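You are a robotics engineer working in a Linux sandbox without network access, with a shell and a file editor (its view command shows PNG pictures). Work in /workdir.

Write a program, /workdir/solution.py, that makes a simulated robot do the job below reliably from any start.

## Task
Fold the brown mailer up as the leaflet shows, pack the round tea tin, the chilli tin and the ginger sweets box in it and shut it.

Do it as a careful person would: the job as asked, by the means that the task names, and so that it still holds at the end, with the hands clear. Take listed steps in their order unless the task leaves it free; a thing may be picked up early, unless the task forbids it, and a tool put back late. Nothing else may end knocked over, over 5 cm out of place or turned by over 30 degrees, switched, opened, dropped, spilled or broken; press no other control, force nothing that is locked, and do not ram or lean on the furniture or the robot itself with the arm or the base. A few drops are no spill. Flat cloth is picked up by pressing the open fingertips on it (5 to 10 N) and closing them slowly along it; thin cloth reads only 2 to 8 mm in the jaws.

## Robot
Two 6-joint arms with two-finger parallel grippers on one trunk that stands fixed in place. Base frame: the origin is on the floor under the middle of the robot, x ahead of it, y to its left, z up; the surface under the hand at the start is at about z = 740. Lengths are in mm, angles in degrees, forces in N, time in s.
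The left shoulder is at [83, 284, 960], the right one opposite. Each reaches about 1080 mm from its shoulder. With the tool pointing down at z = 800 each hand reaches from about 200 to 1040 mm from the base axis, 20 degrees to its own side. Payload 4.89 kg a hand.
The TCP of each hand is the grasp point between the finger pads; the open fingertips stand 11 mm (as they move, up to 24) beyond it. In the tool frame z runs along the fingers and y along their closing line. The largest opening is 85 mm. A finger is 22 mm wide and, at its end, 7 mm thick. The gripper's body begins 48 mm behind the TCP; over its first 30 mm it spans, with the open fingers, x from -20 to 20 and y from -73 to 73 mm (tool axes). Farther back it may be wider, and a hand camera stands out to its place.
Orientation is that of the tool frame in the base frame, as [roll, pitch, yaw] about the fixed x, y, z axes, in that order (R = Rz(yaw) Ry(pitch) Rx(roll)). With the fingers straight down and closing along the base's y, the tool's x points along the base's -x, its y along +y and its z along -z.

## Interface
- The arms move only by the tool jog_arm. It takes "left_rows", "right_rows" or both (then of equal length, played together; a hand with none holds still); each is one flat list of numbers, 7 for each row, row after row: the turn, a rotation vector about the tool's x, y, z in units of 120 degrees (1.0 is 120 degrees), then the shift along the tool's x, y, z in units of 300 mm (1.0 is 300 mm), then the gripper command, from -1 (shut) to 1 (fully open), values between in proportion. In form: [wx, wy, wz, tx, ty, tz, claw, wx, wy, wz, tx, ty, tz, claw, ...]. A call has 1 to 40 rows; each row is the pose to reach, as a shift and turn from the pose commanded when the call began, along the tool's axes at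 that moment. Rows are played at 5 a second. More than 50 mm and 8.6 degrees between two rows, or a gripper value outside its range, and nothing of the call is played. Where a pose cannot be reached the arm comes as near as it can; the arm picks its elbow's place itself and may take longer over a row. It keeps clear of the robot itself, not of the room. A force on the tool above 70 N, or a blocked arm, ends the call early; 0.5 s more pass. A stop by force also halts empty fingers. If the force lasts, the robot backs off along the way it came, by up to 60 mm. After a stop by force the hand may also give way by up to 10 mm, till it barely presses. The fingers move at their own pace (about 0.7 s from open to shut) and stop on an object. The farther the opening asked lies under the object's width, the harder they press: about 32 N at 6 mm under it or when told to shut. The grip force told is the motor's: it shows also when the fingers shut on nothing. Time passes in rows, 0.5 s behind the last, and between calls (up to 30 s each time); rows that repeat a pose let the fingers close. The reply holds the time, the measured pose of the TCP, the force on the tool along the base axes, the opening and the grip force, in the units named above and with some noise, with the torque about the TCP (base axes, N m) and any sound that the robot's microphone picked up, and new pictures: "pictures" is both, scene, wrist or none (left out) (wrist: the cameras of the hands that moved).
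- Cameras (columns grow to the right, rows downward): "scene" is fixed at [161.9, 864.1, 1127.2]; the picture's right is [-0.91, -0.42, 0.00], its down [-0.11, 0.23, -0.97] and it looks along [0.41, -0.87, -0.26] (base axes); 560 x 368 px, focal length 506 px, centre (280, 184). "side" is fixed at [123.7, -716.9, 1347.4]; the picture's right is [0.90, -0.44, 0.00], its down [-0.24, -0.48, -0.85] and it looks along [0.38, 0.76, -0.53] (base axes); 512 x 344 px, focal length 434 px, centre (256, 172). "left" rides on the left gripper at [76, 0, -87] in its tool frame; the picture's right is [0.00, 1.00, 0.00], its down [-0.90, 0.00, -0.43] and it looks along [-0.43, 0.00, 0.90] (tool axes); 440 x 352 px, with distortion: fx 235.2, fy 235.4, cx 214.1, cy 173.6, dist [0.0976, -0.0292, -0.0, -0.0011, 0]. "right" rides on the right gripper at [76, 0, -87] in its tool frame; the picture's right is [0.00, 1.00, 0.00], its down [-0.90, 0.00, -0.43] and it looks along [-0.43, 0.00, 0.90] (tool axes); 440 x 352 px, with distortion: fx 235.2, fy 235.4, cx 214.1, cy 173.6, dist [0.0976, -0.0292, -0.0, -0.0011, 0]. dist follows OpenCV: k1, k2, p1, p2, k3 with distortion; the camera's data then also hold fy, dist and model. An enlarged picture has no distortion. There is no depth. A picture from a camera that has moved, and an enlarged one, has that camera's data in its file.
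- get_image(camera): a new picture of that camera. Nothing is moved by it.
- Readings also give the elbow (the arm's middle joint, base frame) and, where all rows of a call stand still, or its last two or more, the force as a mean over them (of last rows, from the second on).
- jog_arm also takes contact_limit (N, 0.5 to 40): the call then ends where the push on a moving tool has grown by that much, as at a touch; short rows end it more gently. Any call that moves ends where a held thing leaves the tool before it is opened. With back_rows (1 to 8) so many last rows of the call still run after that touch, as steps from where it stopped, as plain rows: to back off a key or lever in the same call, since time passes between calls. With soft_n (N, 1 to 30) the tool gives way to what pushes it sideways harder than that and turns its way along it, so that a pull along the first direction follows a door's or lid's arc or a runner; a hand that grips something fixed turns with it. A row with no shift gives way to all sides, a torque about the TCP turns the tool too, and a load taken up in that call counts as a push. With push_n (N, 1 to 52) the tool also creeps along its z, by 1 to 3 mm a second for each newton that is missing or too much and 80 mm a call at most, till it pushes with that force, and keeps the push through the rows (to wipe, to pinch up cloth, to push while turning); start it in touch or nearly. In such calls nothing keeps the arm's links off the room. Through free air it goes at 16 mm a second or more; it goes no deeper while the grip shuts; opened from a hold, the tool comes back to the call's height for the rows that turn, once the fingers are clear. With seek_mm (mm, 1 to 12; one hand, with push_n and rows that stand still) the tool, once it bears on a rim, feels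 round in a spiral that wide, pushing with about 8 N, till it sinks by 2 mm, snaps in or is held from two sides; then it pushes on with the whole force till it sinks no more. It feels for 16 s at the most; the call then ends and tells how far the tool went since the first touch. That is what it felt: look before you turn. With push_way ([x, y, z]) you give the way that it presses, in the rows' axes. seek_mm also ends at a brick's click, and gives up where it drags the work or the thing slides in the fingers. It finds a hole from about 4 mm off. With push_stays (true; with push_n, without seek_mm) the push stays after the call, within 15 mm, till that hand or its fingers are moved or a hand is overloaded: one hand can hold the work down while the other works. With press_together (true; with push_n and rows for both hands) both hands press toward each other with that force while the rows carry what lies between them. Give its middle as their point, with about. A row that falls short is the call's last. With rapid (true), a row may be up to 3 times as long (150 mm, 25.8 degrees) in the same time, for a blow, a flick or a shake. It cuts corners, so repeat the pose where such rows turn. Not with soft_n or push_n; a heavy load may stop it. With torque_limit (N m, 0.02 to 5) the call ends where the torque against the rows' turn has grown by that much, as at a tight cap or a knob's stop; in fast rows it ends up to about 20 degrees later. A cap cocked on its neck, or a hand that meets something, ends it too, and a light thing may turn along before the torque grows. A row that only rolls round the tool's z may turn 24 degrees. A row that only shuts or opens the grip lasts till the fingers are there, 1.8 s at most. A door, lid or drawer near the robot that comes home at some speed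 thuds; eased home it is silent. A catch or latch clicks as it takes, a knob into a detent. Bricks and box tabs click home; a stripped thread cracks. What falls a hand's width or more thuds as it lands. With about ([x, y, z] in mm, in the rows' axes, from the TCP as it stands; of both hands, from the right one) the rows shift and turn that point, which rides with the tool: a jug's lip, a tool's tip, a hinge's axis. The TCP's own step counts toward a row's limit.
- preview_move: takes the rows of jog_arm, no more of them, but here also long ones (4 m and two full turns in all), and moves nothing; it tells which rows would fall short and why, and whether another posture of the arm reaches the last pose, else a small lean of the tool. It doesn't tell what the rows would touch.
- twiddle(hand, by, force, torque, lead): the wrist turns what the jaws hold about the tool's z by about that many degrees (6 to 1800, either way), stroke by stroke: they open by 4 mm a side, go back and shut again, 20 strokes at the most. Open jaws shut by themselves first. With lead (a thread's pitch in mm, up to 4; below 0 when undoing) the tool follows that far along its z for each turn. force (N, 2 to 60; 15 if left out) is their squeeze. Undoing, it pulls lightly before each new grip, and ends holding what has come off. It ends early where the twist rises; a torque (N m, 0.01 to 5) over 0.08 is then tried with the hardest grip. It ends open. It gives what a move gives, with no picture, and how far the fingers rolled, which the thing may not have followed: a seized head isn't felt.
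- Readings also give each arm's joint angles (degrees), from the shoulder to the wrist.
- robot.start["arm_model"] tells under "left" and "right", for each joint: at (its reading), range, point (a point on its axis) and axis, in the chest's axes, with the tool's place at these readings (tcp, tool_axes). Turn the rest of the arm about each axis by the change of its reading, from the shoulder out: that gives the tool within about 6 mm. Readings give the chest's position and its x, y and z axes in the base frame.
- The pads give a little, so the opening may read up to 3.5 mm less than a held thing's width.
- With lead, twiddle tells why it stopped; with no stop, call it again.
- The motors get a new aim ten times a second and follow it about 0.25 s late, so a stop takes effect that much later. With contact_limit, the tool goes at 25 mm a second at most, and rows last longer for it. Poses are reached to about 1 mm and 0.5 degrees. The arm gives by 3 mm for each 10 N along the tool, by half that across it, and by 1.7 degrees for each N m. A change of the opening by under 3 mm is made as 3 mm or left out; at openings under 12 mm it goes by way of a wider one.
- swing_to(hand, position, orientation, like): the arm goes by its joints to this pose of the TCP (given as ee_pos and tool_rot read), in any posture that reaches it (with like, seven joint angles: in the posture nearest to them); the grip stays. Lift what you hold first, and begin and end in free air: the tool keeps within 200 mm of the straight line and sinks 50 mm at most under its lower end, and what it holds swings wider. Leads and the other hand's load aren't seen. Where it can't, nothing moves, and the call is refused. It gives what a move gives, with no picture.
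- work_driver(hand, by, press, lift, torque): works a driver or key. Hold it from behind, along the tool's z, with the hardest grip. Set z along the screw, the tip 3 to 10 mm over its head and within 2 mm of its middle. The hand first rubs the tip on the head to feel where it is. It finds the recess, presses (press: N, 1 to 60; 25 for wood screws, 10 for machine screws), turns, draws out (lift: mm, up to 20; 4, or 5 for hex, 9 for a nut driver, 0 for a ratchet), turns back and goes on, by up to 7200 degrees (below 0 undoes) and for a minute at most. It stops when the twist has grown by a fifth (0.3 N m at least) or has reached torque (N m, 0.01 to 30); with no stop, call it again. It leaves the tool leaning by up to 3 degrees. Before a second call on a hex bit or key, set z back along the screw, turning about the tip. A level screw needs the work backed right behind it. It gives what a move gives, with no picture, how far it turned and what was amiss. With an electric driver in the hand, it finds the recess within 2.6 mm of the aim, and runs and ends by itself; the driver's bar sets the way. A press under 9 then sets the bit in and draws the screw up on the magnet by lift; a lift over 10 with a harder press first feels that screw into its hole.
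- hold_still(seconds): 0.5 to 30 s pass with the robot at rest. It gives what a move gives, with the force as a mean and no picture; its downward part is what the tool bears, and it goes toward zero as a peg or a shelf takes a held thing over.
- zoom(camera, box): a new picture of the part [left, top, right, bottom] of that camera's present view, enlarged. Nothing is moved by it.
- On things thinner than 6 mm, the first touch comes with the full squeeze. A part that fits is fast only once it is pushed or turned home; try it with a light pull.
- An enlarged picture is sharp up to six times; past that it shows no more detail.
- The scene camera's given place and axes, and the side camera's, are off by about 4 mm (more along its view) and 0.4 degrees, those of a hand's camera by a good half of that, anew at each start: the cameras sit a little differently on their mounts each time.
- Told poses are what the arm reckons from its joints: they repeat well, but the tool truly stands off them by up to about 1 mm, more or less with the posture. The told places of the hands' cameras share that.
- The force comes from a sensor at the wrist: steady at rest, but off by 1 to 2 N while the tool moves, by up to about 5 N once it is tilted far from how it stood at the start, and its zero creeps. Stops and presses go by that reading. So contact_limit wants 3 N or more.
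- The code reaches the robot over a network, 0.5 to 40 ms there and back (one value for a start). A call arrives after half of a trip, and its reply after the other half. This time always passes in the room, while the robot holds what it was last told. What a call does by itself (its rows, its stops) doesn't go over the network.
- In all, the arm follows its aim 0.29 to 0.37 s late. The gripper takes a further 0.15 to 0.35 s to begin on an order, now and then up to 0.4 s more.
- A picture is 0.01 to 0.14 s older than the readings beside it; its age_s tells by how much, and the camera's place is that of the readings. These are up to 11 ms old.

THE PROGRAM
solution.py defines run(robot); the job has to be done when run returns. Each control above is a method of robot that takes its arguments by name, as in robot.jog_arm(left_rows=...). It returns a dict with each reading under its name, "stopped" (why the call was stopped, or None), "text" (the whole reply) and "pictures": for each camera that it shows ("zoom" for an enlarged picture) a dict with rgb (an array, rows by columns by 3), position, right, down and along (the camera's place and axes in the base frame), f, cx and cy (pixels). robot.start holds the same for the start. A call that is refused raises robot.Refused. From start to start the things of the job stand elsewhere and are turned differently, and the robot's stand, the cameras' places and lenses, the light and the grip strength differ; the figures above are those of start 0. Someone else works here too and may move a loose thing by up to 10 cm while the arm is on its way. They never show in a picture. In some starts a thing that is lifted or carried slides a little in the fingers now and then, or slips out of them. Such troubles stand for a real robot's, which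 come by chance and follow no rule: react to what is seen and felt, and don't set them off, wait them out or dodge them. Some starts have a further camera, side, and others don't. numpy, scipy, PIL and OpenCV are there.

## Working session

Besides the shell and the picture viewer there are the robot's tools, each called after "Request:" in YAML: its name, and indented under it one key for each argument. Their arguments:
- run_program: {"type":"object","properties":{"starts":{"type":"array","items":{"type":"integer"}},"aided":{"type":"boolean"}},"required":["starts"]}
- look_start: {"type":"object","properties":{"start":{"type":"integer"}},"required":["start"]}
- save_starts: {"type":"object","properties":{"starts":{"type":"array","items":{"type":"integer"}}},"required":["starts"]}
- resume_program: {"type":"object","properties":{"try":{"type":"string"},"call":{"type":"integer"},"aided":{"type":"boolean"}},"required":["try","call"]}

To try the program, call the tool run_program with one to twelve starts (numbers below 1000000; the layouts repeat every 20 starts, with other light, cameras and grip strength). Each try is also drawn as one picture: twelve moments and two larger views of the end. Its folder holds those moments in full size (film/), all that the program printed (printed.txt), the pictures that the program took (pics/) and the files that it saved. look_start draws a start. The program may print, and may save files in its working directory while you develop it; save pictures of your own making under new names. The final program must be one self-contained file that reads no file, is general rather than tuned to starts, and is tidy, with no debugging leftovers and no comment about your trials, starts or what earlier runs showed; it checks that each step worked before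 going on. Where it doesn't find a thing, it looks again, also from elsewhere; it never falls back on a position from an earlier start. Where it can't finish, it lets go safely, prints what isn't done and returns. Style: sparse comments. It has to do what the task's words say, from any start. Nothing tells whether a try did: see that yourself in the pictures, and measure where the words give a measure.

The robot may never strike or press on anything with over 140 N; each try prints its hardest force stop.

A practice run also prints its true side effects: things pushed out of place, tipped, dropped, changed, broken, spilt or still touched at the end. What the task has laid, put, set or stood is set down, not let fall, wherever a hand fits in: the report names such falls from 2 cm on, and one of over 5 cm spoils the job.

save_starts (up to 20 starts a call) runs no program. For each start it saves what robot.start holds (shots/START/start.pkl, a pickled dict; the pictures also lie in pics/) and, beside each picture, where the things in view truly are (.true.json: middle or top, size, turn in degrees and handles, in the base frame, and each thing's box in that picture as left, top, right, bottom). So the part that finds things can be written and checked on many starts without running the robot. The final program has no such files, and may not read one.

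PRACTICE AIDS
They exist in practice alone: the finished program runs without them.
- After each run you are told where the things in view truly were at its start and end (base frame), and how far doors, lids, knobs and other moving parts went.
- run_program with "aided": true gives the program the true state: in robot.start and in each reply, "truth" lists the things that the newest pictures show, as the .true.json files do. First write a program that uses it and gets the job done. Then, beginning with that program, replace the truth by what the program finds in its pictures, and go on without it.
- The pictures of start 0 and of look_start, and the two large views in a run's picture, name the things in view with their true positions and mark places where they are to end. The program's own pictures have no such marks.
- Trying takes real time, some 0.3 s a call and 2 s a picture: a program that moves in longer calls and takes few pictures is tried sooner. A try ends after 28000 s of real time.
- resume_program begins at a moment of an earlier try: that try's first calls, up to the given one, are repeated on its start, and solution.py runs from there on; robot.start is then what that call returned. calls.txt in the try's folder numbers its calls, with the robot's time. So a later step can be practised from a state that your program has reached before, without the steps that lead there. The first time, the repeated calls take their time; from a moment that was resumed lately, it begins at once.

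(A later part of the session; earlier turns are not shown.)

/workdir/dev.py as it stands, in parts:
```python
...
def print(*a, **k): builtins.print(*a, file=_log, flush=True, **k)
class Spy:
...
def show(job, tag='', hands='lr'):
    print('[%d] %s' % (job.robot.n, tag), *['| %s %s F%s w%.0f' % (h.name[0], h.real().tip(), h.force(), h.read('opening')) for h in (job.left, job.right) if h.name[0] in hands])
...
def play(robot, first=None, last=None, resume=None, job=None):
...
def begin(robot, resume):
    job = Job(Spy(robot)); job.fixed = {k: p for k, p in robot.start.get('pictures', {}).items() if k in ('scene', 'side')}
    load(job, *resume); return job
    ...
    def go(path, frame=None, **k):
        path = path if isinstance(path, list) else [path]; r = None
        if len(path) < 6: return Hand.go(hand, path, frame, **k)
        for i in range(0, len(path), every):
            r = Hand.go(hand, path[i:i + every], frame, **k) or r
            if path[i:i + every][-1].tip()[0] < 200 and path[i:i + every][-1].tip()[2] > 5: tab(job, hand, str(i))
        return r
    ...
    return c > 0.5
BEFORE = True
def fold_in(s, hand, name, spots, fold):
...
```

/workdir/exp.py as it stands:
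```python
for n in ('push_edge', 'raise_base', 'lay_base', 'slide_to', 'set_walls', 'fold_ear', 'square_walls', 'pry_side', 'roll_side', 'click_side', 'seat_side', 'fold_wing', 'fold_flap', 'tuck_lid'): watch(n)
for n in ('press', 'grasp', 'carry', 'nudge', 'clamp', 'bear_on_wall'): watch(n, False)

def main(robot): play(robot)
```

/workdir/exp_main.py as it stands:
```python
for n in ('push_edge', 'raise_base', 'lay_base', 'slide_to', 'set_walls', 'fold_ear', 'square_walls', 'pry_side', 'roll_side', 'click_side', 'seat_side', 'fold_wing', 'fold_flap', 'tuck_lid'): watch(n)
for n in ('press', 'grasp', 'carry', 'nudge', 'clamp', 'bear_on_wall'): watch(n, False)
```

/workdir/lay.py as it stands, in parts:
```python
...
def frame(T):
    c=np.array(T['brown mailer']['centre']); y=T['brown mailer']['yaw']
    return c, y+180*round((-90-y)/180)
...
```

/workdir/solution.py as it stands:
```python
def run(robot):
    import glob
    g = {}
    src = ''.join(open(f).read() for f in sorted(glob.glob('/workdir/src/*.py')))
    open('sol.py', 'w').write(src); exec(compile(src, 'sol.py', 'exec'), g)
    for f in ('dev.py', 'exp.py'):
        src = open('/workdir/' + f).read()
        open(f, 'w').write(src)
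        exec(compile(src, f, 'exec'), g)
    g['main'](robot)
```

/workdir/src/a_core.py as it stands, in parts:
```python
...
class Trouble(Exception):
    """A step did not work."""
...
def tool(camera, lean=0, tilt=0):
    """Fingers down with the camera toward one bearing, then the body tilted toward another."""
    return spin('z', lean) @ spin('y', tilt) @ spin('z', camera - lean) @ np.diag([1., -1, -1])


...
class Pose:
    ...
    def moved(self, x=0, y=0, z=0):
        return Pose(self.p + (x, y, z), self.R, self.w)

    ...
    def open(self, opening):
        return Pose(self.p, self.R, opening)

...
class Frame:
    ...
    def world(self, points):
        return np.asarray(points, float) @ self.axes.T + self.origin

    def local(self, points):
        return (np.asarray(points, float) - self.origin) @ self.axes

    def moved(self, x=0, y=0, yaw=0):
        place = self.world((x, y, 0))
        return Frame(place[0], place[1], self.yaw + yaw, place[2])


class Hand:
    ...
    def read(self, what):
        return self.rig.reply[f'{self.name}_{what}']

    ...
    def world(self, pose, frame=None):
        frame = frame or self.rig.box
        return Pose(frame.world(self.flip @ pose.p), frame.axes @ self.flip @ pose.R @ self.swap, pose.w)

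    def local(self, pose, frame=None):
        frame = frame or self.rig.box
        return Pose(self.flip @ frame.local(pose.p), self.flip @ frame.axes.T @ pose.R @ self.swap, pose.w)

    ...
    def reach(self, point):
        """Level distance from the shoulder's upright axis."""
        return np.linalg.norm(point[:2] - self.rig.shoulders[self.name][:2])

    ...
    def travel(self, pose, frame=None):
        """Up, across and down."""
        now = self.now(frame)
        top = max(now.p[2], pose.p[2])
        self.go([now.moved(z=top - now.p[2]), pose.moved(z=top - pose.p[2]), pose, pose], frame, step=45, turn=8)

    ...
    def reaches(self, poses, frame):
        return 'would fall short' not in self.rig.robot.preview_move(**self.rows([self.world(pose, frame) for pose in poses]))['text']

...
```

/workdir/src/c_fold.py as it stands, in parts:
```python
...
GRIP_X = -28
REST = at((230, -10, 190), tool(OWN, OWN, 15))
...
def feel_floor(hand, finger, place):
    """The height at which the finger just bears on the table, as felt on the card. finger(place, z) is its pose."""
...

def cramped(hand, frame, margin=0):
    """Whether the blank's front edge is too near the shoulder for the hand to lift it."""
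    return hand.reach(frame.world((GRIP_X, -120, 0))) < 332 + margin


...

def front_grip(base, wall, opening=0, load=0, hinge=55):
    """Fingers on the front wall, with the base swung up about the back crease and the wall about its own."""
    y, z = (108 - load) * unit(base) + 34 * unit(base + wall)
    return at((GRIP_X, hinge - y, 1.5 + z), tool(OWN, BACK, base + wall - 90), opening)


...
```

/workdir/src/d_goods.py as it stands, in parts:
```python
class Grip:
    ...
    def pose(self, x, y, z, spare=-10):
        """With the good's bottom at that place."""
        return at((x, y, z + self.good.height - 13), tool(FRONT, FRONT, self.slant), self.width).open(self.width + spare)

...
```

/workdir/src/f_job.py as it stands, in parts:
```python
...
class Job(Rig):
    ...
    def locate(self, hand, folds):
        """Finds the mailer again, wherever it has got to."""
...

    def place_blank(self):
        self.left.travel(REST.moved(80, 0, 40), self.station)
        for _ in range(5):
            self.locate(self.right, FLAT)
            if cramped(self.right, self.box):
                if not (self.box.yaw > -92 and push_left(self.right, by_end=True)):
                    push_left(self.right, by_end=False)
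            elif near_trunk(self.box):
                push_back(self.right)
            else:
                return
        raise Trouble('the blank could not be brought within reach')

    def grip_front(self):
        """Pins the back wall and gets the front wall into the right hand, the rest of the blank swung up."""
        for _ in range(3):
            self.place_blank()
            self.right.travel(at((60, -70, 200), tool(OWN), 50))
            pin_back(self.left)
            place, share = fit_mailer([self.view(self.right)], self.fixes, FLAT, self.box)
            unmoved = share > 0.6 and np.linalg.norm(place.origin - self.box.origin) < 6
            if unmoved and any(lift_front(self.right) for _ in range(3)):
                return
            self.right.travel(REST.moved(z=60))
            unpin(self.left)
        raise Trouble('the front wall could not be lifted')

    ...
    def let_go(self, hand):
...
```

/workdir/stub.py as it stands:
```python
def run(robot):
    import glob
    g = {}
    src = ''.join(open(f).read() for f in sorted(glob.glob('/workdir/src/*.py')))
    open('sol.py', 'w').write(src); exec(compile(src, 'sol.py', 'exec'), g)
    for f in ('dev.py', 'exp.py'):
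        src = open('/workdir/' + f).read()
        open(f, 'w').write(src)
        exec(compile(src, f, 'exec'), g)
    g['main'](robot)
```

```bash
cd /workdir; for d in runs/0[6-8]*; do l=$(grep -m1 "   box (" $d/log.txt 2>/dev/null); [ -n "$l" ] && echo "$(( ${d##*start} % 20 )) ${d##*/} $l $(grep -c 'push_edge r [|-]' $d/log.txt) $(grep 'push_edge r [|-]' $d/log.txt | grep -o '\[[0-9.-]* [0-9.-]* ' | tr '\n' ' ') $(grep -A3 push_edger $d/log.txt | grep -E 'fit|moved' | cut -c1-34 | tr '\n' ' ')"; done | sort -n | awk '{k=$1" "$4; print}' | cut -c1-250 | awk '!seen[$2 ~ /./ ? substr($2,5) : 0]++'
```

```text
0 066_start100    box (385.6,-142.0,-61.6) station (480.0,-145.0,-88.0) 0  
0 077_start120    box (385.0,-142.1,-61.6) station (480.0,-145.0,-88.0) 1 [229.3 -0.3  [0.3 0.9      fit (371.2,-100.2,-65.7) share     locate moved [0.1 -1.8] 0.5 box    fit (371.6,-99.3,-65.9) share 0 
1 066_start101    box (325.0,-144.2,-95.0) station (480.0,-145.0,-88.0) 0  
1 077_start121    box (325.3,-143.9,-95.4) station (480.0,-145.0,-88.0) 0  
2 074_start102    box (419.7,-98.3,-104.5) station (480.0,-145.0,-88.0) 0  
3 066_start103    box (439.6,-175.4,-115.6) station (480.0,-145.0,-88.0) 0  
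4 074_start104    box (316.5,-119.6,-84.0) station (468.5,-141.7,-87.0) 1 [128.9 0.2  [0.6 0.0      fit (338.3,-117.3,-84.1) share     locate moved [-0.2 1.0] 0.1 box    fit (338.5,-116.6,-84.2) share  
4 077_start124    box (317.2,-119.3,-84.4) station (461.2,-139.6,-86.4) 1 [128.0 -0.5  [1.3 -0.5      fit (343.0,-115.5,-84.4) share     locate moved [-0.4 1.3] 0.2 box    fit (343.3,-115.8,-84.5) share  
5 066_start105    box (312.5,-110.6,-99.3) station (480.0,-145.0,-88.0) 0  
5 077_start125    box (312.4,-110.0,-99.2) station (480.0,-145.0,-88.0) 1 [128.7 0.6  [0.1 -0.3      fit (350.8,-115.2,-99.4) share     locate moved [-0.6 -0.4] -0.0 b    fit (351.5,-115.9,-99.5) share  
6 074_start106    box (443.9,-131.5,-83.1) station (480.0,-145.0,-88.0) 0  
6 077_start126    box (444.2,-131.4,-83.3) station (480.0,-145.0,-88.0) 0  
7 074_start107    box (451.4,-157.2,-105.7) station (480.0,-145.0,-88.0) 0  
8 066_start108    box (315.2,-231.4,-103.1) station (475.2,-143.6,-87.6) 0  
8 077_start128    box (314.9,-231.0,-103.0) station (474.9,-143.5,-87.6) 1 [150.7 78.3  [-0.9 -0.5      fit (324.5,-140.8,-94.1) share     locate moved [0.8 -2.8] 0.7 box    fit (325.1,-139.5,-94.2) share  
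9 070_start109    box (322.8,-206.4,-78.3) station (466.8,-141.2,-86.9) 2 [229.2 -0.5  [-0.4 -0.3  [129.3 0.1  [1.3 -0.2      fit (324.0,-118.2,-86.9) share     locate moved [-0.2 -1.6] 0.3 bo    fit (343.9,-116.7,-86.7) share     locate moved [-0.4 
9 077_start129    box (323.8,-206.4,-78.1) station (471.8,-142.7,-87.3) 2 [229.5 -0.1  [0.5 -0.6  [128.7 0.2  [0.8 -0.4      fit (325.6,-115.6,-87.8) share     locate moved [-1.5 -0.5] -0.3 b    fit (345.8,-114.8,-88.2) share     locate moved [0.0 0.
10 074_start110    box (318.3,-157.3,-82.0) station (480.0,-145.0,-88.0) 2 [229.3 0.0  [-0.5 -0.4  [128.6 -0.0  [0.3 0.9      fit (319.4,-112.7,-86.9) share     locate moved [-0.6 -0.8] 0.1 bo    fit (344.2,-111.1,-87.0) share     locate moved [-0.2 
10 077_start130    box (318.2,-157.0,-82.4) station (480.0,-145.0,-88.0) 2 [229.7 -0.7  [0.5 -0.1  [128.2 0.3  [-1.0 0.8      fit (321.0,-112.9,-86.2) share     locate moved [-0.5 -0.5] 0.4 bo    fit (347.2,-110.8,-86.0) share     locate moved [-0.4 
11 066_start111    box (482.5,-194.2,-63.9) station (480.0,-145.0,-88.0) 0  
11 077_start131    box (483.0,-195.3,-64.2) station (480.0,-145.0,-88.0) 0  
12 070_start112    box (402.0,-297.6,-102.0) station (480.0,-145.0,-88.0) 1 [150.6 78.3  [0.3 0.7      fit (411.5,-194.6,-92.9) share     locate moved [-0.9 -2.0] 0.2 bo 
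12 077_start132    box (402.4,-297.7,-102.0) station (480.0,-145.0,-88.0) 1 [150.8 78.2  [0.1 0.3      fit (413.3,-197.4,-93.9) share     locate moved [0.4 -1.0] -0.2 bo    fit (413.9,-197.8,-93.9) share  
13 074_start113    box (376.1,-201.4,-88.6) station (480.0,-145.0,-88.0) 1 [229.5 -0.2  [0.3 0.2      fit (381.9,-156.9,-90.2) share     locate moved [-1.8 -0.6] -0.2 b    fit (382.7,-157.0,-90.2) share  
13 080_start133    box (375.0,-198.8,-89.1) station (480.0,-145.0,-88.0) 1 [229.6 0.1  [0.1 0.5      fit (379.6,-158.8,-89.7) share     locate moved [-0.3 -2.1] 0.3 bo    fit (380.1,-157.9,-89.8) share  
14 074_start114    box (384.3,-302.6,-75.6) station (480.0,-145.0,-88.0) 1 [229.7 -0.5  [-0.3 0.2      fit (384.4,-155.9,-89.9) share     locate moved [-2.0 -1.8] 0.1 bo    fit (385.2,-156.0,-89.9) share  
14 080_start134    box (385.2,-304.6,-75.8) station (480.0,-145.0,-88.0) 1 [229.4 -0.3  [-0.3 -0.3      fit (383.3,-162.0,-89.1) share     locate moved [1.4 -0.7] 0.5 box    fit (383.7,-160.7,-89.1) share  
15 070_start115    box (316.7,-225.6,-81.8) station (432.7,-131.5,-83.9) 2 [228.9 -0.2  [0.2 1.0  [128.1 -0.3  [-0.2 0.6      fit (322.6,-122.3,-89.9) share     locate moved [-3.1 -2.3] 0.1 bo    fit (343.1,-121.9,-89.7) share     locate moved [-0.4 
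15 080_start135    box (316.5,-225.7,-81.4) station (428.5,-130.3,-83.6) 0  
16 080_start136    box (358.7,-289.5,-71.4) station (470.7,-142.3,-87.2) 1 [229.0 -0.2  [0.2 -0.5      fit (351.7,-134.0,-87.2) share     locate moved [-0.9 -1.4] -0.2 b    fit (351.8,-133.7,-87.2) share  
17 074_start117    box (454.9,-196.6,-85.1) station (480.0,-145.0,-88.0) 0  
17 080_start137    box (456.0,-197.7,-85.0) station (480.0,-145.0,-88.0) 0  
18 074_start118    box (459.5,-146.5,-87.8) station (480.0,-145.0,-88.0) 0  
18 086_start138    box (460.9,-147.4,-87.7) station (480.0,-145.0,-88.0) 0  
19 074_start119    box (339.0,-266.5,-74.5) station (455.0,-137.9,-85.9) 1 [229.6 0.2  [-0.5 -0.1      fit (335.1,-131.8,-87.7) share     locate moved [-0.9 -1.4] 0.0 bo    fit (336.5,-131.9,-87.8) share  
19 086_start139    box (338.5,-266.1,-74.6) station (454.5,-137.7,-85.8) 1 [230.2 -0.4  [0.3 -1.3      fit (334.9,-132.1,-87.4) share     locate moved [-1.4 -2.2] 0.2 bo    fit (335.9,-131.6,-87.6) share  
```

```bash
cd /workdir; python3 - <<'EOF'
p='src/c_fold.py'; s=open(p).read()
old=s[s.index("def cramped"):s.index("def front_grip")]
new='''def cramped(rig, frame, margin=0):
    """Whether the blank's front edge is too near the right shoulder for that hand to lift it."""
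    return rig.right.reach(frame.world((GRIP_X, -120, 0))) < 332 + margin


def near_trunk(frame, margin=0):
    return np.linalg.norm(frame.world((GRIP_X, -160, 0))[:2]) < 194 + margin


def push_edge(hand, course, edge, y, opening):
    """Pushes the flat blank through these frames by an edge that faces their +X. Tells whether that was in reach."""
    def fingers(x, z):
        return at((hand.side * x, y, z), tool(OWN, 90 + 90 * hand.side, 12), opening, x=-11 * hand.side)

    def way(z):
        return [hand.local(hand.world(fingers(edge, z), frame), course[0]) for frame in course]

    if not hand.reaches([pose.moved(y=-5) for pose in [fingers(edge - 25, 100)] + way(0)], course[0]):
        return False
    hand.rig.box = course[0]
    z = feel_floor(hand, fingers, edge - 25) + 0.7
    hand.go([fingers(edge - 25, 10), fingers(edge + 6, 10), fingers(edge + 6, z), fingers(edge + 6, z)], step=15)
    hand.go(way(z), step=12)
    hand.rig.box = course[-1]
    hand.go([fingers(edge + 5, z + 1), fingers(edge + 5, 60)])
    return True


def push_left(hand):
    """By the blank's end or by its back ear. The course is bent so that it stays against both fingers."""
    course = [hand.rig.box]
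    by_end = course[0].yaw > -92
    while cramped(hand.rig, course[-1], 14):
        skew = course[-1].yaw + 90
        turn = -np.clip(skew, 0, 1.1) if by_end else np.clip(-skew, 0, 0.8)
        drift = 1.5 if by_end else 2 * turn - 1.7
        course.append(course[-1].moved(y=53, yaw=turn).moved(-10, drift - 53))
    return push_edge(hand, course, *((213.7, 0, 58) if by_end else (134.7, 78, 16)))


def push_back(hand):
    course = [hand.rig.box]
    while near_trunk(course[-1], 10):
        course.append(course[-1].moved(y=5))
    pushed = push_edge(hand, [frame.moved(yaw=-90) for frame in course], 112.7, 0, 58)
    hand.rig.box = course[-1 if pushed else 0]
    return pushed


'''
s=s.replace(old,new)
open(p,'w').write(s)
p='src/f_job.py'; s=open(p).read()
old=s[s.index("    def place_blank"):s.index("    def grip_front")]
new='''    def place_blank(self):
        for _ in range(5):
            self.left.travel(REST.moved(80, 0, 40), self.station)
            self.locate(self.right, FLAT)
            push = push_left if cramped(self, self.box) else push_back if near_trunk(self.box) else None
            if push is None:
                return
            if not push(self.right):
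                self.right.go(at((480, 100, 310), tool(FRONT), 85), step=45)
                push(self.left)
        raise Trouble('the blank could not be brought within reach')

'''
s=s.replace(old,new)
open(p,'w').write(s)
EOF
sed -i 's/^BEFORE = True/BEFORE = False/' dev.py
cat exp_main.py > exp.py; cat >> exp.py <<'EOF'
def main(robot):
    job = begin(robot, ('086_start135', 'stand_walls')); play(robot, 'stand_walls', 'stand_walls', job=job)
EOF
```

```text
(no output)
```

Request:
resume_program:
  try: "086_start135"
  call: 60
  aided: true

```text
start 135: the program ran to its end; ended at 319 s after 74 calls; force stops 0; side effects: none; picture: runs/087_start135/film.png
truly, at the start (base frame, mm): brown mailer middle [317.0, -225.0, 741.0], turned -82.0 degrees; round tea tin middle [337.0, 92.0, 751.0], turned -54.0 degrees; brown mailer inside top [321.0, -224.0, 743.0], turned -82.0 degrees; chilli tin middle [462.0, 132.0, 752.0], turned 132.0 degrees; ginger sweets box middle [520.0, 28.0, 750.0], turned -44.0 degrees; mailer leaflet middle [736.0, -210.0, 873.0], turned -80.0 degrees; brown mailer right lid wing middle [495.0, -299.0, 741.0], turned to 0.0 degrees (shut 90.0, open 0.0); brown mailer right back ear middle [414.0, -321.0, 741.0], turned to 0.0 degrees (shut 90.0, open 0.0); brown mailer tuck flap middle [558.0, -190.0, 741.0], turned to -0.0 degrees (shut 90.0, open 0.0); tea towel middle [444.0, -679.0, 760.0], its own corners [[447.0, -674.0, 741.0], [365.0, -577.0, 744.0], [507.0, -637.0, 741.0], [431.0, -838.0, 741.0]], 27% lying open; brown mailer lid middle [480.0, -201.0, 741.0], turned to -0.0 degrees (shut 90.0, open 0.0); brown mailer right inner wall middle [343.0, -406.0, 741.0], turned to 0.0 degrees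 (shut 90.0, open 0.0); brown mailer right wall top middle [338.0, -374.0, 741.0], turned to 0.0 degrees (shut 90.0, open 0.0); brown mailer right outer wall middle [334.0, -342.0, 741.0], turned to -0.0 degrees (shut 90.0, open 0.0); brown mailer left lid wing middle [467.0, -104.0, 741.0], turned to 0.0 degrees (shut 90.0, open 0.0); brown mailer back wall middle [399.0, -213.0, 741.0], turned to -0.0 degrees (shut 90.0, open 0.0)
truly, at the end (base frame, mm): brown mailer middle [433.0, -130.0, 742.0], turned -83.0 degrees; round tea tin middle [360.0, 191.0, 751.0], turned -54.0 degrees; brown mailer inside top [437.0, -129.0, 743.0], turned -83.0 degrees; ginger sweets box middle [670.0, 120.0, 750.0], turned 0.0 degrees; brown mailer right lid wing middle [508.0, -220.0, 853.0], turned to 0.1 degrees (shut 90.0, open 0.0); brown mailer left lid wing middle [483.0, -24.0, 853.0], turned to 0.7 degrees (shut 90.0, open 0.0); brown mailer right inner wall middle [456.0, -312.0, 742.0], turned to -0.0 degrees (shut 90.0, open 0.0); brown mailer left inner wall middle [410.0, 52.0, 742.0], turned to 0.8 degrees (shut 90.0, open 0.0); brown mailer right wall top middle [452.0, -280.0, 742.0], turned to 0.0 degrees (shut 90.0, open 0.0); brown mailer left wall top middle [414.0, 20.0, 742.0], turned to -0.9 degrees (shut 90.0, open 0.0); brown mailer left front ear middle [361.0, -30.0, 769.0], turned to -9.6 degrees (shut 90.0, open 0.0); brown mailer right front ear middle [388.0, -245.0, 769.0], turned to -9.6 degrees (shut 90.0, open 0.0); brown mailer right back ear middle [506.0, -230.0, 769.0], turned to -9.0 degrees (shut 90.0, open 0.0); brown mailer left back ear middle [479.0, -15.0, 769.0], turned to -9.0 degrees (shut 90.0, open 0.0); brown mailer right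 outer wall middle [448.0, -247.0, 742.0], turned to 0.0 degrees (shut 90.0, open 0.0); brown mailer left outer wall middle [418.0, -13.0, 742.0], turned to 0.0 degrees (shut 90.0, open 0.0)
truly, parts that move: brown mailer right lid wing turns from 90 (shut) to 0 (open) degrees: 0 at the start, 0 to 0.1 on the way, 0.1 at the end; brown mailer right back ear turns from 90 (shut) to 0 (open) degrees: 0 at the start, -9 to 0 on the way, -9 at the end; brown mailer tuck flap turns from 90 (shut) to 0 (open) degrees: -0 at the start, -0 to 0.1 on the way, 0.1 at the end; brown mailer lid turns from 90 (shut) to 0 (open) degrees: -0 at the start, -0 to 1.6 on the way, 0.9 at the end; brown mailer right inner wall turns from 90 (shut) to 0 (open) degrees: 0 at the start, 0 to 0 on the way, -0 at the end; brown mailer right wall top turns from 90 (shut) to 0 (open) degrees: 0 at the start, 0 to 0 on the way, 0 at the end; brown mailer right outer wall turns from 90 (shut) to 0 (open) degrees: -0 at the start, -0 to 1.3 on the way, 0 at the end; brown mailer left lid wing turns from 90 (shut) to 0 (open) degrees: 0 at the start, 0 to 0.8 on the way, 0.7 at the end
```

```bash
cd /workdir; ./L | cut -c1-160
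```

```text
/workdir/runs/087_start135
-- stand_walls n=60 t=102
   fit (316.5,-224.9,-81.9) share 0.94 
   locate moved [-0.4 -0.0] -0.3 box[0.1 0.5 -0.1 0.0]
[64] push_edge r -> False | r [-0.7 74.8 279.9] F[0.2 -0.6 0.1] w85
   <65 push_edger> 
   feel [0.0 0.0 -1.0] 4.0
[74] push_edge l -> True | l [-230.2 -0.2 60.6] F[-0.3 -0.0 0.4] w58
   <75 push_edgel> 
   fit (324.5,-125.9,-90.2) share 0.93 
   locate moved [-1.1 -0.4] -0.2 box[0.1 0.5 0.2 0.0]
   feel [0.0 0.0 -1.0] 4.4
[87] push_edge r -> True | r [128.3 0.6 62.0] F[-0.6 0.4 0.2] w59
   <88 push_edger> box[-0.5 0.1 -89.8 0.0]
   fit (339.8,-126.2,-90.3) share 0.94 
   locate moved [0.2 0.2] -0.1 box[-0.2 0.2 0.3 0.0]
   fit (340.8,-126.4,-90.4) share 0.94 
   feel [0.0 0.0 -1.0] 4.6
   feel [0.0 1.0 0.0] 8.8
[112] raise_base r | r [-28.2 65.1 141.1] F[-1.1 -0.3 6.2] w3
   <113 raise_baser> box[0.5 57.5 0.3 93.0], back 92, front 8
[117] lay_base r | r [-27.9 -53.0 35.7] F[0.5 1.3 1.7] w3
   <118 lay_baser> box[-0.2 1.5 0.3 0.0], back 58, front 89
[119] slide_to r | r [-27.8 -53.1 35.7] F[-0.1 -0.9 2.0] w3
   <120 slide_tor> 
[122] press l | l [161.6 0.7 6.4] F[0.8 -1.6 31.8] w75
[130] set_walls r | r [-30.1 -64.1 109.4] F[0.3 0.8 -1.3] w0
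   <131 set_wallsr> box[0.2 4.5 0.6 0.0], back 85, Lback ear -9, Lfront ear -10, Rfront ear -10
   fit (433.3,-129.9,-83.1) share 0.85 
   locate moved [0.1 4.8] 0.5 box[0.1 -0.3 0.1 0.0]
-- end n=134 t=319
```

```bash
cd /workdir; grep -e "^--" runs/086_start138/log.txt; cat exp_main.py > exp.py; cat >> exp.py <<'EOF'
def carry(hand, grip, way, frame):
    hand.go(hand.now(frame).moved(z=40), frame); raise Trouble('test')
def main(robot):
    job = begin(robot, ('086_start138', 'pack')); play(robot, 'pack', 'pack', job=job)
    for hand in (job.left, job.right):
        job.let_go(hand); show(job, 'let go')
EOF
```

```text
-- survey n=0 t=0
-- clear_way n=18 t=34
-- stand_walls n=40 t=68
-- fold_ears n=85 t=233
-- roll_sides n=133 t=395
-- pack n=209 t=542
-- fold_lid n=264 t=631
-- shut n=293 t=727
-- end n=306 t=784
```

Request:
resume_program:
  try: "086_start138"
  call: 209
  aided: true

```text
start 138: the program ran to its end; ended at 571 s after 17 calls; force stops 0; side effects: none; picture: runs/088_start138/film.png
truly, at the start (base frame, mm): brown mailer middle [460.0, -147.0, 741.0], turned -88.0 degrees; round tea tin middle [468.0, 153.0, 751.0], turned 128.0 degrees; brown mailer inside top [464.0, -147.0, 743.0], turned -88.0 degrees; chilli tin middle [572.0, 208.0, 752.0], turned 128.0 degrees; ginger sweets box middle [619.0, 106.0, 750.0], turned -68.0 degrees; brown mailer right lid wing middle [629.0, -240.0, 741.0], turned to 0.0 degrees (shut 90.0, open 0.0); brown mailer lid middle [625.0, -141.0, 741.0], turned to -0.0 degrees (shut 90.0, open 0.0); brown mailer right back ear middle [546.0, -253.0, 741.0], turned to 0.0 degrees (shut 90.0, open 0.0); mailer leaflet middle [864.0, -226.0, 873.0], turned -85.0 degrees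; brown mailer back wall middle [543.0, -144.0, 741.0], turned to -0.0 degrees (shut 90.0, open 0.0); brown mailer tuck flap middle [703.0, -138.0, 741.0], turned to -0.0 degrees (shut 90.0, open 0.0); brown mailer right outer wall middle [464.0, -265.0, 741.0], turned to -0.0 degrees (shut 90.0, open 0.0); brown mailer right wall top middle [465.0, -298.0, 741.0], turned to 0.0 degrees (shut 90.0, open 0.0); brown mailer left lid wing middle [622.0, -43.0, 741.0], turned to 0.0 degrees (shut 90.0, open 0.0); brown mailer right inner wall middle [467.0, -330.0, 741.0], turned to 0.0 degrees (shut 90.0, open 0.0); brown mailer left back ear middle [538.0, -36.0, 741.0], turned to 0.0 degrees (shut 90.0, open 0.0)
truly, at the end (base frame, mm): brown mailer middle [489.0, -144.0, 741.0], turned -87.0 degrees; round tea tin middle [470.0, 221.0, 751.0], turned 129.0 degrees; brown mailer inside top [493.0, -144.0, 743.0], turned -87.0 degrees; chilli tin middle [572.0, 208.0, 752.0], turned 128.0 degrees; ginger sweets box middle [700.0, 139.0, 750.0], turned 0.0 degrees; brown mailer right lid wing middle [549.0, -240.0, 853.0], turned to 0.0 degrees (shut 90.0, open 0.0); brown mailer left lid wing middle [539.0, -43.0, 853.0], turned to 0.3 degrees (shut 90.0, open 0.0); brown mailer tuck flap middle [544.0, -141.0, 931.0], turned to 0.1 degrees (shut 90.0, open 0.0); brown mailer left wall top middle [485.0, -59.0, 801.0], turned to 85.4 degrees (shut 90.0, open 0.0); brown mailer right wall top middle [494.0, -230.0, 801.0], turned to 88.9 degrees (shut 90.0, open 0.0); brown mailer left outer wall middle [484.0, -56.0, 771.0], turned to 89.5 degrees (shut 90.0, open 0.0); brown mailer right outer wall middle [494.0, -233.0, 771.0], turned to 89.5 degrees (shut 90.0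, open 0.0); brown mailer left inner wall middle [485.0, -63.0, 772.0], turned to 93.9 degrees (shut 90.0, open 0.0); brown mailer left front ear middle [454.0, -61.0, 770.0], turned to 89.5 degrees (shut 90.0, open 0.0); brown mailer lid middle [544.0, -141.0, 853.0], turned to 0.6 degrees (shut 90.0, open 0.0); brown mailer right inner wall middle [494.0, -226.0, 772.0], turned to 90.4 degrees (shut 90.0, open 0.0)
truly, parts that move: brown mailer right lid wing turns from 90 (shut) to 0 (open) degrees: 0 at the start, 0 to 0.1 on the way, 0 at the end; brown mailer lid turns from 90 (shut) to 0 (open) degrees: -0 at the start, -0 to 1 on the way, 0.6 at the end; brown mailer right back ear turns from 90 (shut) to 0 (open) degrees: 0 at the start, -9.6 to 149.9 on the way, 89.5 at the end; brown mailer back wall turns from 90 (shut) to 0 (open) degrees: -0 at the start, -0.1 to 145.7 on the way, 89.3 at the end; brown mailer tuck flap turns from 90 (shut) to 0 (open) degrees: -0 at the start, -0 to 0.1 on the way, 0.1 at the end; brown mailer right outer wall turns from 90 (shut) to 0 (open) degrees: -0 at the start, -0.2 to 90.4 on the way, 89.5 at the end; brown mailer right wall top turns from 90 (shut) to 0 (open) degrees: 0 at the start, 0 to 99 on the way, 88.9 at the end; brown mailer left lid wing turns from 90 (shut) to 0 (open) degrees: 0 at the start, 0 to 0.5 on the way, 0.3 at the end
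```

```bash
cd /workdir; ./L | cut -c1-200
```

```text
/workdir/runs/088_start138
-- pack n=209 t=542
   fit (489.4,-144.5,-86.8) share 0.94 
   locate moved [-2.2 2.8] -0.1 box[-0.6 -0.3 -0.2 0.0]
   spot round  (470.2,219.8,-96.6) err [1.2 -0.2] in box [-364.9 1.1]
[218] grasp l -> True | l [365.5 1.1 8.3] F[-0.3 0.6 1.2] w49
'-- %s n=%d t=%.0f' % (step.__name__, job.robot.n, job.reply['time'])); step()
                                                                                                            ~~~~^^
  File "sol.py", line 1171, in pack
    self.put_in(self.tea, -17, 23, -41)
    ~~~~~~~~~~~^^^^^^^^^^^^^^^^^^^^^^^^
  File "sol.py", line 1184, in put_in
    arrived = carry(hand, grip, way + [(x, y, 72)], self.box)
  File "exp.py", line 5, in carry
    hand.go(hand.now(frame).moved(z=40), frame); raise Trouble('test')
                                                 ^^^^^^^^^^^^^^^^^^^^^
Trouble: test

[219] FAIL | l [366.0 0.5 48.6] F[-0.5 0.3 -0.9] w49 | r [292.3 -11.7 249.1] F[-0.8 -0.1 -0.4] w0
   <220 fail> 
   <221 fail> 
[224] let go | l [230.0 -11.0 269.9] F[-0.1 -0.2 0.3] w0 | r [292.4 -11.8 249.1] F[-1.1 0.5 -0.1] w0
[226] let go | l [230.0 -10.9 269.8] F[-0.1 0.6 0.0] w0 | r [229.7 -10.4 270.3] F[-1.0 0.7 0.2] w0
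```

```bash
cd /workdir; cat > B <<'EOF'
#!/bin/bash
# B real | B dev
if [ "$1" = real ]; then cat /workdir/src/*.py > /workdir/solution.py; else cp /workdir/stub.py /workdir/solution.py; fi
EOF
chmod +x B; ./B real; python3 -m pyflakes solution.py 2>&1 | head; python3 - <<'EOF'
import ast,re
s=open('/workdir/solution.py').read()
t=ast.parse(s)
names=[n.name for n in ast.walk(t) if isinstance(n,(ast.FunctionDef,ast.ClassDef))]+[x.id for n in t.body if isinstance(n,ast.Assign) for tg in n.targets for x in ast.walk(tg) if isinstance(x,ast.Name)]
print([n for n in names if len(re.findall(r'\b'+n+r'\b',s))<2], max(map(len,s.split('\n'))), s.count('\n'))
EOF
```

```text
python3.13: No module named pyflakes
['run'] 140 1245
```

Request:
run_program:
  starts: [200,201,202,203,204,205,206,207,208,209]

```text
start 200: the program ran to its end; ended at 664 s after 259 calls; force stops 0; side effects: ginger sweets box was let fall 4 cm into its place; picture: runs/089_start200/film.png
truly, at the start (base frame, mm): brown mailer middle [385.0, -141.0, 741.0], turned -62.0 degrees; round tea tin middle [375.0, 140.0, 751.0], turned -87.0 degrees; brown mailer inside top [388.0, -139.0, 743.0], turned -62.0 degrees; chilli tin middle [497.0, 220.0, 752.0], turned 73.0 degrees; ginger sweets box middle [599.0, 159.0, 750.0], turned -26.0 degrees; mailer leaflet middle [784.0, -208.0, 873.0], turned -99.0 degrees; brown mailer left lid wing middle [485.0, 24.0, 741.0], turned to 0.0 degrees (shut 90.0, open 0.0); brown mailer tuck flap middle [600.0, -27.0, 741.0], turned to -0.0 degrees (shut 90.0, open 0.0); brown mailer right lid wing middle [578.0, -150.0, 741.0], turned to 0.0 degrees (shut 90.0, open 0.0); brown mailer right back ear middle [509.0, -199.0,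 741.0], turned to 0.0 degrees (shut 90.0, open 0.0); brown mailer lid middle [531.0, -64.0, 741.0], turned to -0.0 degrees (shut 90.0, open 0.0); brown mailer left back ear middle [406.0, -7.0, 741.0], turned to 0.0 degrees (shut 90.0, open 0.0); brown mailer right inner wall middle [471.0, -303.0, 741.0], turned to 0.0 degrees (shut 90.0, open 0.0); brown mailer right wall top middle [456.0, -275.0, 741.0], turned to 0.0 degrees (shut 90.0, open 0.0); brown mailer right outer wall middle [440.0, -246.0, 741.0], turned to -0.0 degrees (shut 90.0, open 0.0); brown mailer back wall middle [459.0, -102.0, 741.0], turned to -0.0 degrees (shut 90.0, open 0.0)
truly, at the end (base frame, mm): brown mailer middle [499.0, -252.0, 741.0], turned -86.0 degrees; round tea tin middle [527.0, -281.0, 754.0], turned -22.0 degrees; brown mailer inside top [503.0, -252.0, 743.0], turned -86.0 degrees; chilli tin middle [474.0, -286.0, 755.0], turned 77.0 degrees; ginger sweets box middle [489.0, -129.0, 750.0], turned 3.0 degrees; brown mailer tuck flap middle [554.0, -249.0, 931.0], turned to 0.1 degrees (shut 90.0, open 0.0); brown mailer right lid wing middle [560.0, -347.0, 853.0], turned to 0.0 degrees (shut 90.0, open 0.0); brown mailer lid middle [553.0, -249.0, 853.0], turned to -0.2 degrees (shut 90.0, open 0.0); brown mailer right wall top middle [504.0, -337.0, 801.0], turned to 85.9 degrees (shut 90.0, open 0.0); brown mailer right outer wall middle [504.0, -341.0, 771.0], turned to 89.5 degrees (shut 90.0, open 0.0); brown mailer right front ear middle [474.0, -339.0, 770.0], turned to 89.5 degrees (shut 90.0, open 0.0); brown mailer right back ear middle [535.0, -335.0, 770.0], turned to 89.5 degrees (shut 90.0, open 0.0); brown mailer front wall middle [445.0, -256.0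, 771.0], turned to 89.4 degrees (shut 90.0, open 0.0); brown mailer left lid wing middle [547.0, -150.0, 853.0], turned to 0.3 degrees (shut 90.0, open 0.0); brown mailer back wall middle [553.0, -249.0, 771.0], turned to 89.7 degrees (shut 90.0, open 0.0); brown mailer left wall top middle [493.0, -167.0, 800.0], turned to 93.2 degrees (shut 90.0, open 0.0)
truly, parts that move: brown mailer left lid wing turns from 90 (shut) to 0 (open) degrees: 0 at the start, 0 to 0.8 on the way, 0.3 at the end; brown mailer tuck flap turns from 90 (shut) to 0 (open) degrees: -0 at the start, -0 to 0.1 on the way, 0.1 at the end; brown mailer right lid wing turns from 90 (shut) to 0 (open) degrees: 0 at the start, 0 to 0 on the way, 0 at the end; brown mailer right back ear turns from 90 (shut) to 0 (open) degrees: 0 at the start, -8.2 to 149.2 on the way, 89.5 at the end; brown mailer lid turns from 90 (shut) to 0 (open) degrees: -0 at the start, -1.3 to 1.6 on the way, -0.2 at the end; brown mailer left back ear turns from 90 (shut) to 0 (open) degrees: 0 at the start, -19.9 to 148.9 on the way, 89.5 at the end; brown mailer right inner wall turns from 90 (shut) to 0 (open) degrees: 0 at the start, 0 to 109.9 on the way, 93.4 at the end; brown mailer right wall top turns from 90 (shut) to 0 (open) degrees: 0 at the start, 0 to 98.2 on the way, 85.9 at the end
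Stopped: the left hand met something hard. Not done: pack, fold lid, shut

start 201: the program ran to its end; ended at 798 s after 283 calls; force stops 0; side effects: none; picture: runs/089_start201/film.png
truly, at the start (base frame, mm): brown mailer middle [326.0, -143.0, 741.0], turned -96.0 degrees; round tea tin middle [383.0, 135.0, 751.0], turned 86.0 degrees; brown mailer inside top [330.0, -144.0, 743.0], turned -96.0 degrees; chilli tin middle [463.0, 154.0, 752.0], turned 150.0 degrees; ginger sweets box middle [562.0, 127.0, 750.0], turned -12.0 degrees; mailer leaflet middle [766.0, -160.0, 873.0], turned -94.0 degrees; brown mailer tuck flap middle [568.0, -167.0, 741.0], turned to -0.0 degrees (shut 90.0, open 0.0); brown mailer right lid wing middle [482.0, -258.0, 741.0], turned to 0.0 degrees (shut 90.0, open 0.0); brown mailer lid middle [491.0, -159.0, 741.0], turned to -0.0 degrees (shut 90.0, open 0.0); brown mailer right back ear middle [397.0, -259.0, 741.0], turned to 0.0 degrees (shut 90.0, open 0.0); brown mailer back wall middle [409.0, -151.0, 741.0], turned to -0.0 degrees (shut 90.0, open 0.0); brown mailer left lid wing middle [501.0, -61.0, 741.0], turned to 0.0 degrees (shut 90.0, open 0.0); brown mailer right outer wall middle [315.0, -261.0, 741.0], turned to -0.0 degrees (shut 90.0, open 0.0); brown mailer right wall top middle [311.0, -294.0, 741.0], turned to 0.0 degrees (shut 90.0, open 0.0); brown mailer right inner wall middle [308.0, -326.0, 741.0], turned to 0.0 degrees (shut 90.0, open 0.0); tea towel middle [444.0, -579.0, 760.0], its own corners [[447.0, -574.0, 741.0], [364.0, -477.0, 744.0], [507.0, -537.0, 741.0], [431.0, -739.0, 741.0]], 27% lying open
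truly, at the end (base frame, mm): brown mailer middle [482.0, -139.0, 741.0], turned -90.0 degrees; round tea tin middle [505.0, -179.0, 754.0], turned 83.0 degrees; brown mailer inside top [486.0, -139.0, 743.0], turned -90.0 degrees; chilli tin middle [459.0, -181.0, 755.0], turned 149.0 degrees; ginger sweets box middle [484.0, -116.0, 753.0], turned 0.0 degrees; brown mailer left wall top middle [483.0, -54.0, 801.0], turned to 89.5 degrees (shut 90.0, open 0.0); brown mailer right wall top middle [482.0, -224.0, 801.0], turned to 89.0 degrees (shut 90.0, open 0.0); brown mailer left outer wall middle [483.0, -50.0, 771.0], turned to 89.5 degrees (shut 90.0, open 0.0); brown mailer right outer wall middle [482.0, -228.0, 771.0], turned to 89.5 degrees (shut 90.0, open 0.0); brown mailer left lid wing middle [483.0, -63.0, 778.0], turned to 93.6 degrees (shut 90.0, open 0.0); brown mailer left front ear middle [452.0, -54.0, 770.0], turned to 89.5 degrees (shut 90.0, open 0.0); brown mailer right lid wing middle [483.0, -215.0, 778.0], turned to 92.3 degrees (shut 90.0, open 0.0); brown mailer left inner wall middle [483.0, -58.0, 772.0], turned to 89.8 degrees (shut 90.0, open 0.0); brown mailer right front ear middle [452.0, -224.0, 770.0], turned to 89.5 degrees (shut 90.0, open 0.0); brown mailer right inner wall middle [482.0, -220.0, 772.0], turned to 90.3 degrees (shut 90.0, open 0.0); brown mailer left back ear middle [512.0, -54.0, 769.0], turned to 89.5 degrees (shut 90.0, open 0.0)
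truly, parts that move: brown mailer tuck flap turns from 90 (shut) to 0 (open) degrees: -0 at the start, -0.5 to 108.4 on the way, 89.6 at the end; brown mailer right lid wing turns from 90 (shut) to 0 (open) degrees: 0 at the start, 0 to 156.1 on the way, 92.3 at the end; brown mailer lid turns from 90 (shut) to 0 (open) degrees: -0 at the start, -1.7 to 90 on the way, 90 at the end; brown mailer right back ear turns from 90 (shut) to 0 (open) degrees: 0 at the start, -8 to 148.7 on the way, 90 at the end; brown mailer back wall turns from 90 (shut) to 0 (open) degrees: -0 at the start, -0.1 to 144.7 on the way, 91.1 at the end; brown mailer left lid wing turns from 90 (shut) to 0 (open) degrees: 0 at the start, 0 to 158.3 on the way, 93.6 at the end; brown mailer right outer wall turns from 90 (shut) to 0 (open) degrees: -0 at the start, -0.1 to 90.4 on the way, 89.5 at the end; brown mailer right wall top turns from 90 (shut) to 0 (open) degrees: 0 at the start, 0 to 97.7 on the way, 89 at the end
The mailer is folded, packed and shut.

start 202: the program ran to its end; ended at 772 s after 261 calls; force stops 0; side effects: none; picture: runs/089_start202/film.png
truly, at the start (base frame, mm): brown mailer middle [420.0, -97.0, 741.0], turned -105.0 degrees; round tea tin middle [421.0, 197.0, 751.0], turned -92.0 degrees; brown mailer inside top [424.0, -98.0, 743.0], turned -105.0 degrees; chilli tin middle [491.0, 265.0, 752.0], turned 1.0 degrees; ginger sweets box middle [639.0, 160.0, 750.0], turned -112.0 degrees; brown mailer lid middle [580.0, -139.0, 741.0], turned to -0.0 degrees (shut 90.0, open 0.0); brown mailer right lid wing middle [556.0, -235.0, 741.0], turned to 0.0 degrees (shut 90.0, open 0.0); brown mailer tuck flap middle [656.0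, -159.0, 741.0], turned to -0.0 degrees (shut 90.0, open 0.0); brown mailer back wall middle [501.0, -118.0, 741.0], turned to -0.0 degrees (shut 90.0, open 0.0); brown mailer right back ear middle [472.0, -223.0, 741.0], turned to 0.0 degrees (shut 90.0, open 0.0); brown mailer left lid wing middle [605.0, -44.0, 741.0], turned to 0.0 degrees (shut 90.0, open 0.0); mailer leaflet middle [843.0, -125.0, 873.0], turned -91.0 degrees; brown mailer left back ear middle [527.0, -13.0, 741.0], turned to 0.0 degrees (shut 90.0, open 0.0); brown mailer right outer wall middle [390.0, -212.0, 741.0], turned to -0.0 degrees (shut 90.0, open 0.0); brown mailer right wall top middle [382.0, -243.0, 741.0], turned to 0.0 degrees (shut 90.0, open 0.0); brown mailer right inner wall middle [374.0, -275.0, 741.0], turned to 0.0 degrees (shut 90.0, open 0.0)
truly, at the end (base frame, mm): brown mailer middle [483.0, -140.0, 741.0], turned -90.0 degrees; round tea tin middle [502.0, -181.0, 754.0], turned -91.0 degrees; brown mailer inside top [487.0, -140.0, 743.0], turned -90.0 degrees; chilli tin middle [457.0, -182.0, 755.0], turned -2.0 degrees; ginger sweets box middle [481.0, -117.0, 753.0], turned -180.0 degrees; brown mailer right wall top middle [483.0, -225.0, 801.0], turned to 86.0 degrees (shut 90.0, open 0.0); brown mailer left wall top middle [483.0, -55.0, 801.0], turned to 84.2 degrees (shut 90.0, open 0.0); brown mailer right outer wall middle [483.0, -229.0, 771.0], turned to 89.5 degrees (shut 90.0, open 0.0); brown mailer left outer wall middle [483.0, -52.0, 771.0], turned to 89.6 degrees (shut 90.0, open 0.0); brown mailer right lid wing middle [483.0, -216.0, 778.0], turned to 92.9 degrees (shut 90.0, open 0.0); brown mailer right front ear middle [452.0, -225.0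, 770.0], turned to 89.7 degrees (shut 90.0, open 0.0); brown mailer right inner wall middle [483.0, -222.0, 772.0], turned to 93.3 degrees (shut 90.0, open 0.0); brown mailer left front ear middle [452.0, -55.0, 770.0], turned to 89.5 degrees (shut 90.0, open 0.0); brown mailer left lid wing middle [483.0, -65.0, 778.0], turned to 94.2 degrees (shut 90.0, open 0.0); brown mailer left inner wall middle [483.0, -59.0, 772.0], turned to 95.0 degrees (shut 90.0, open 0.0); brown mailer right back ear middle [513.0, -225.0, 769.0], turned to 89.5 degrees (shut 90.0, open 0.0)
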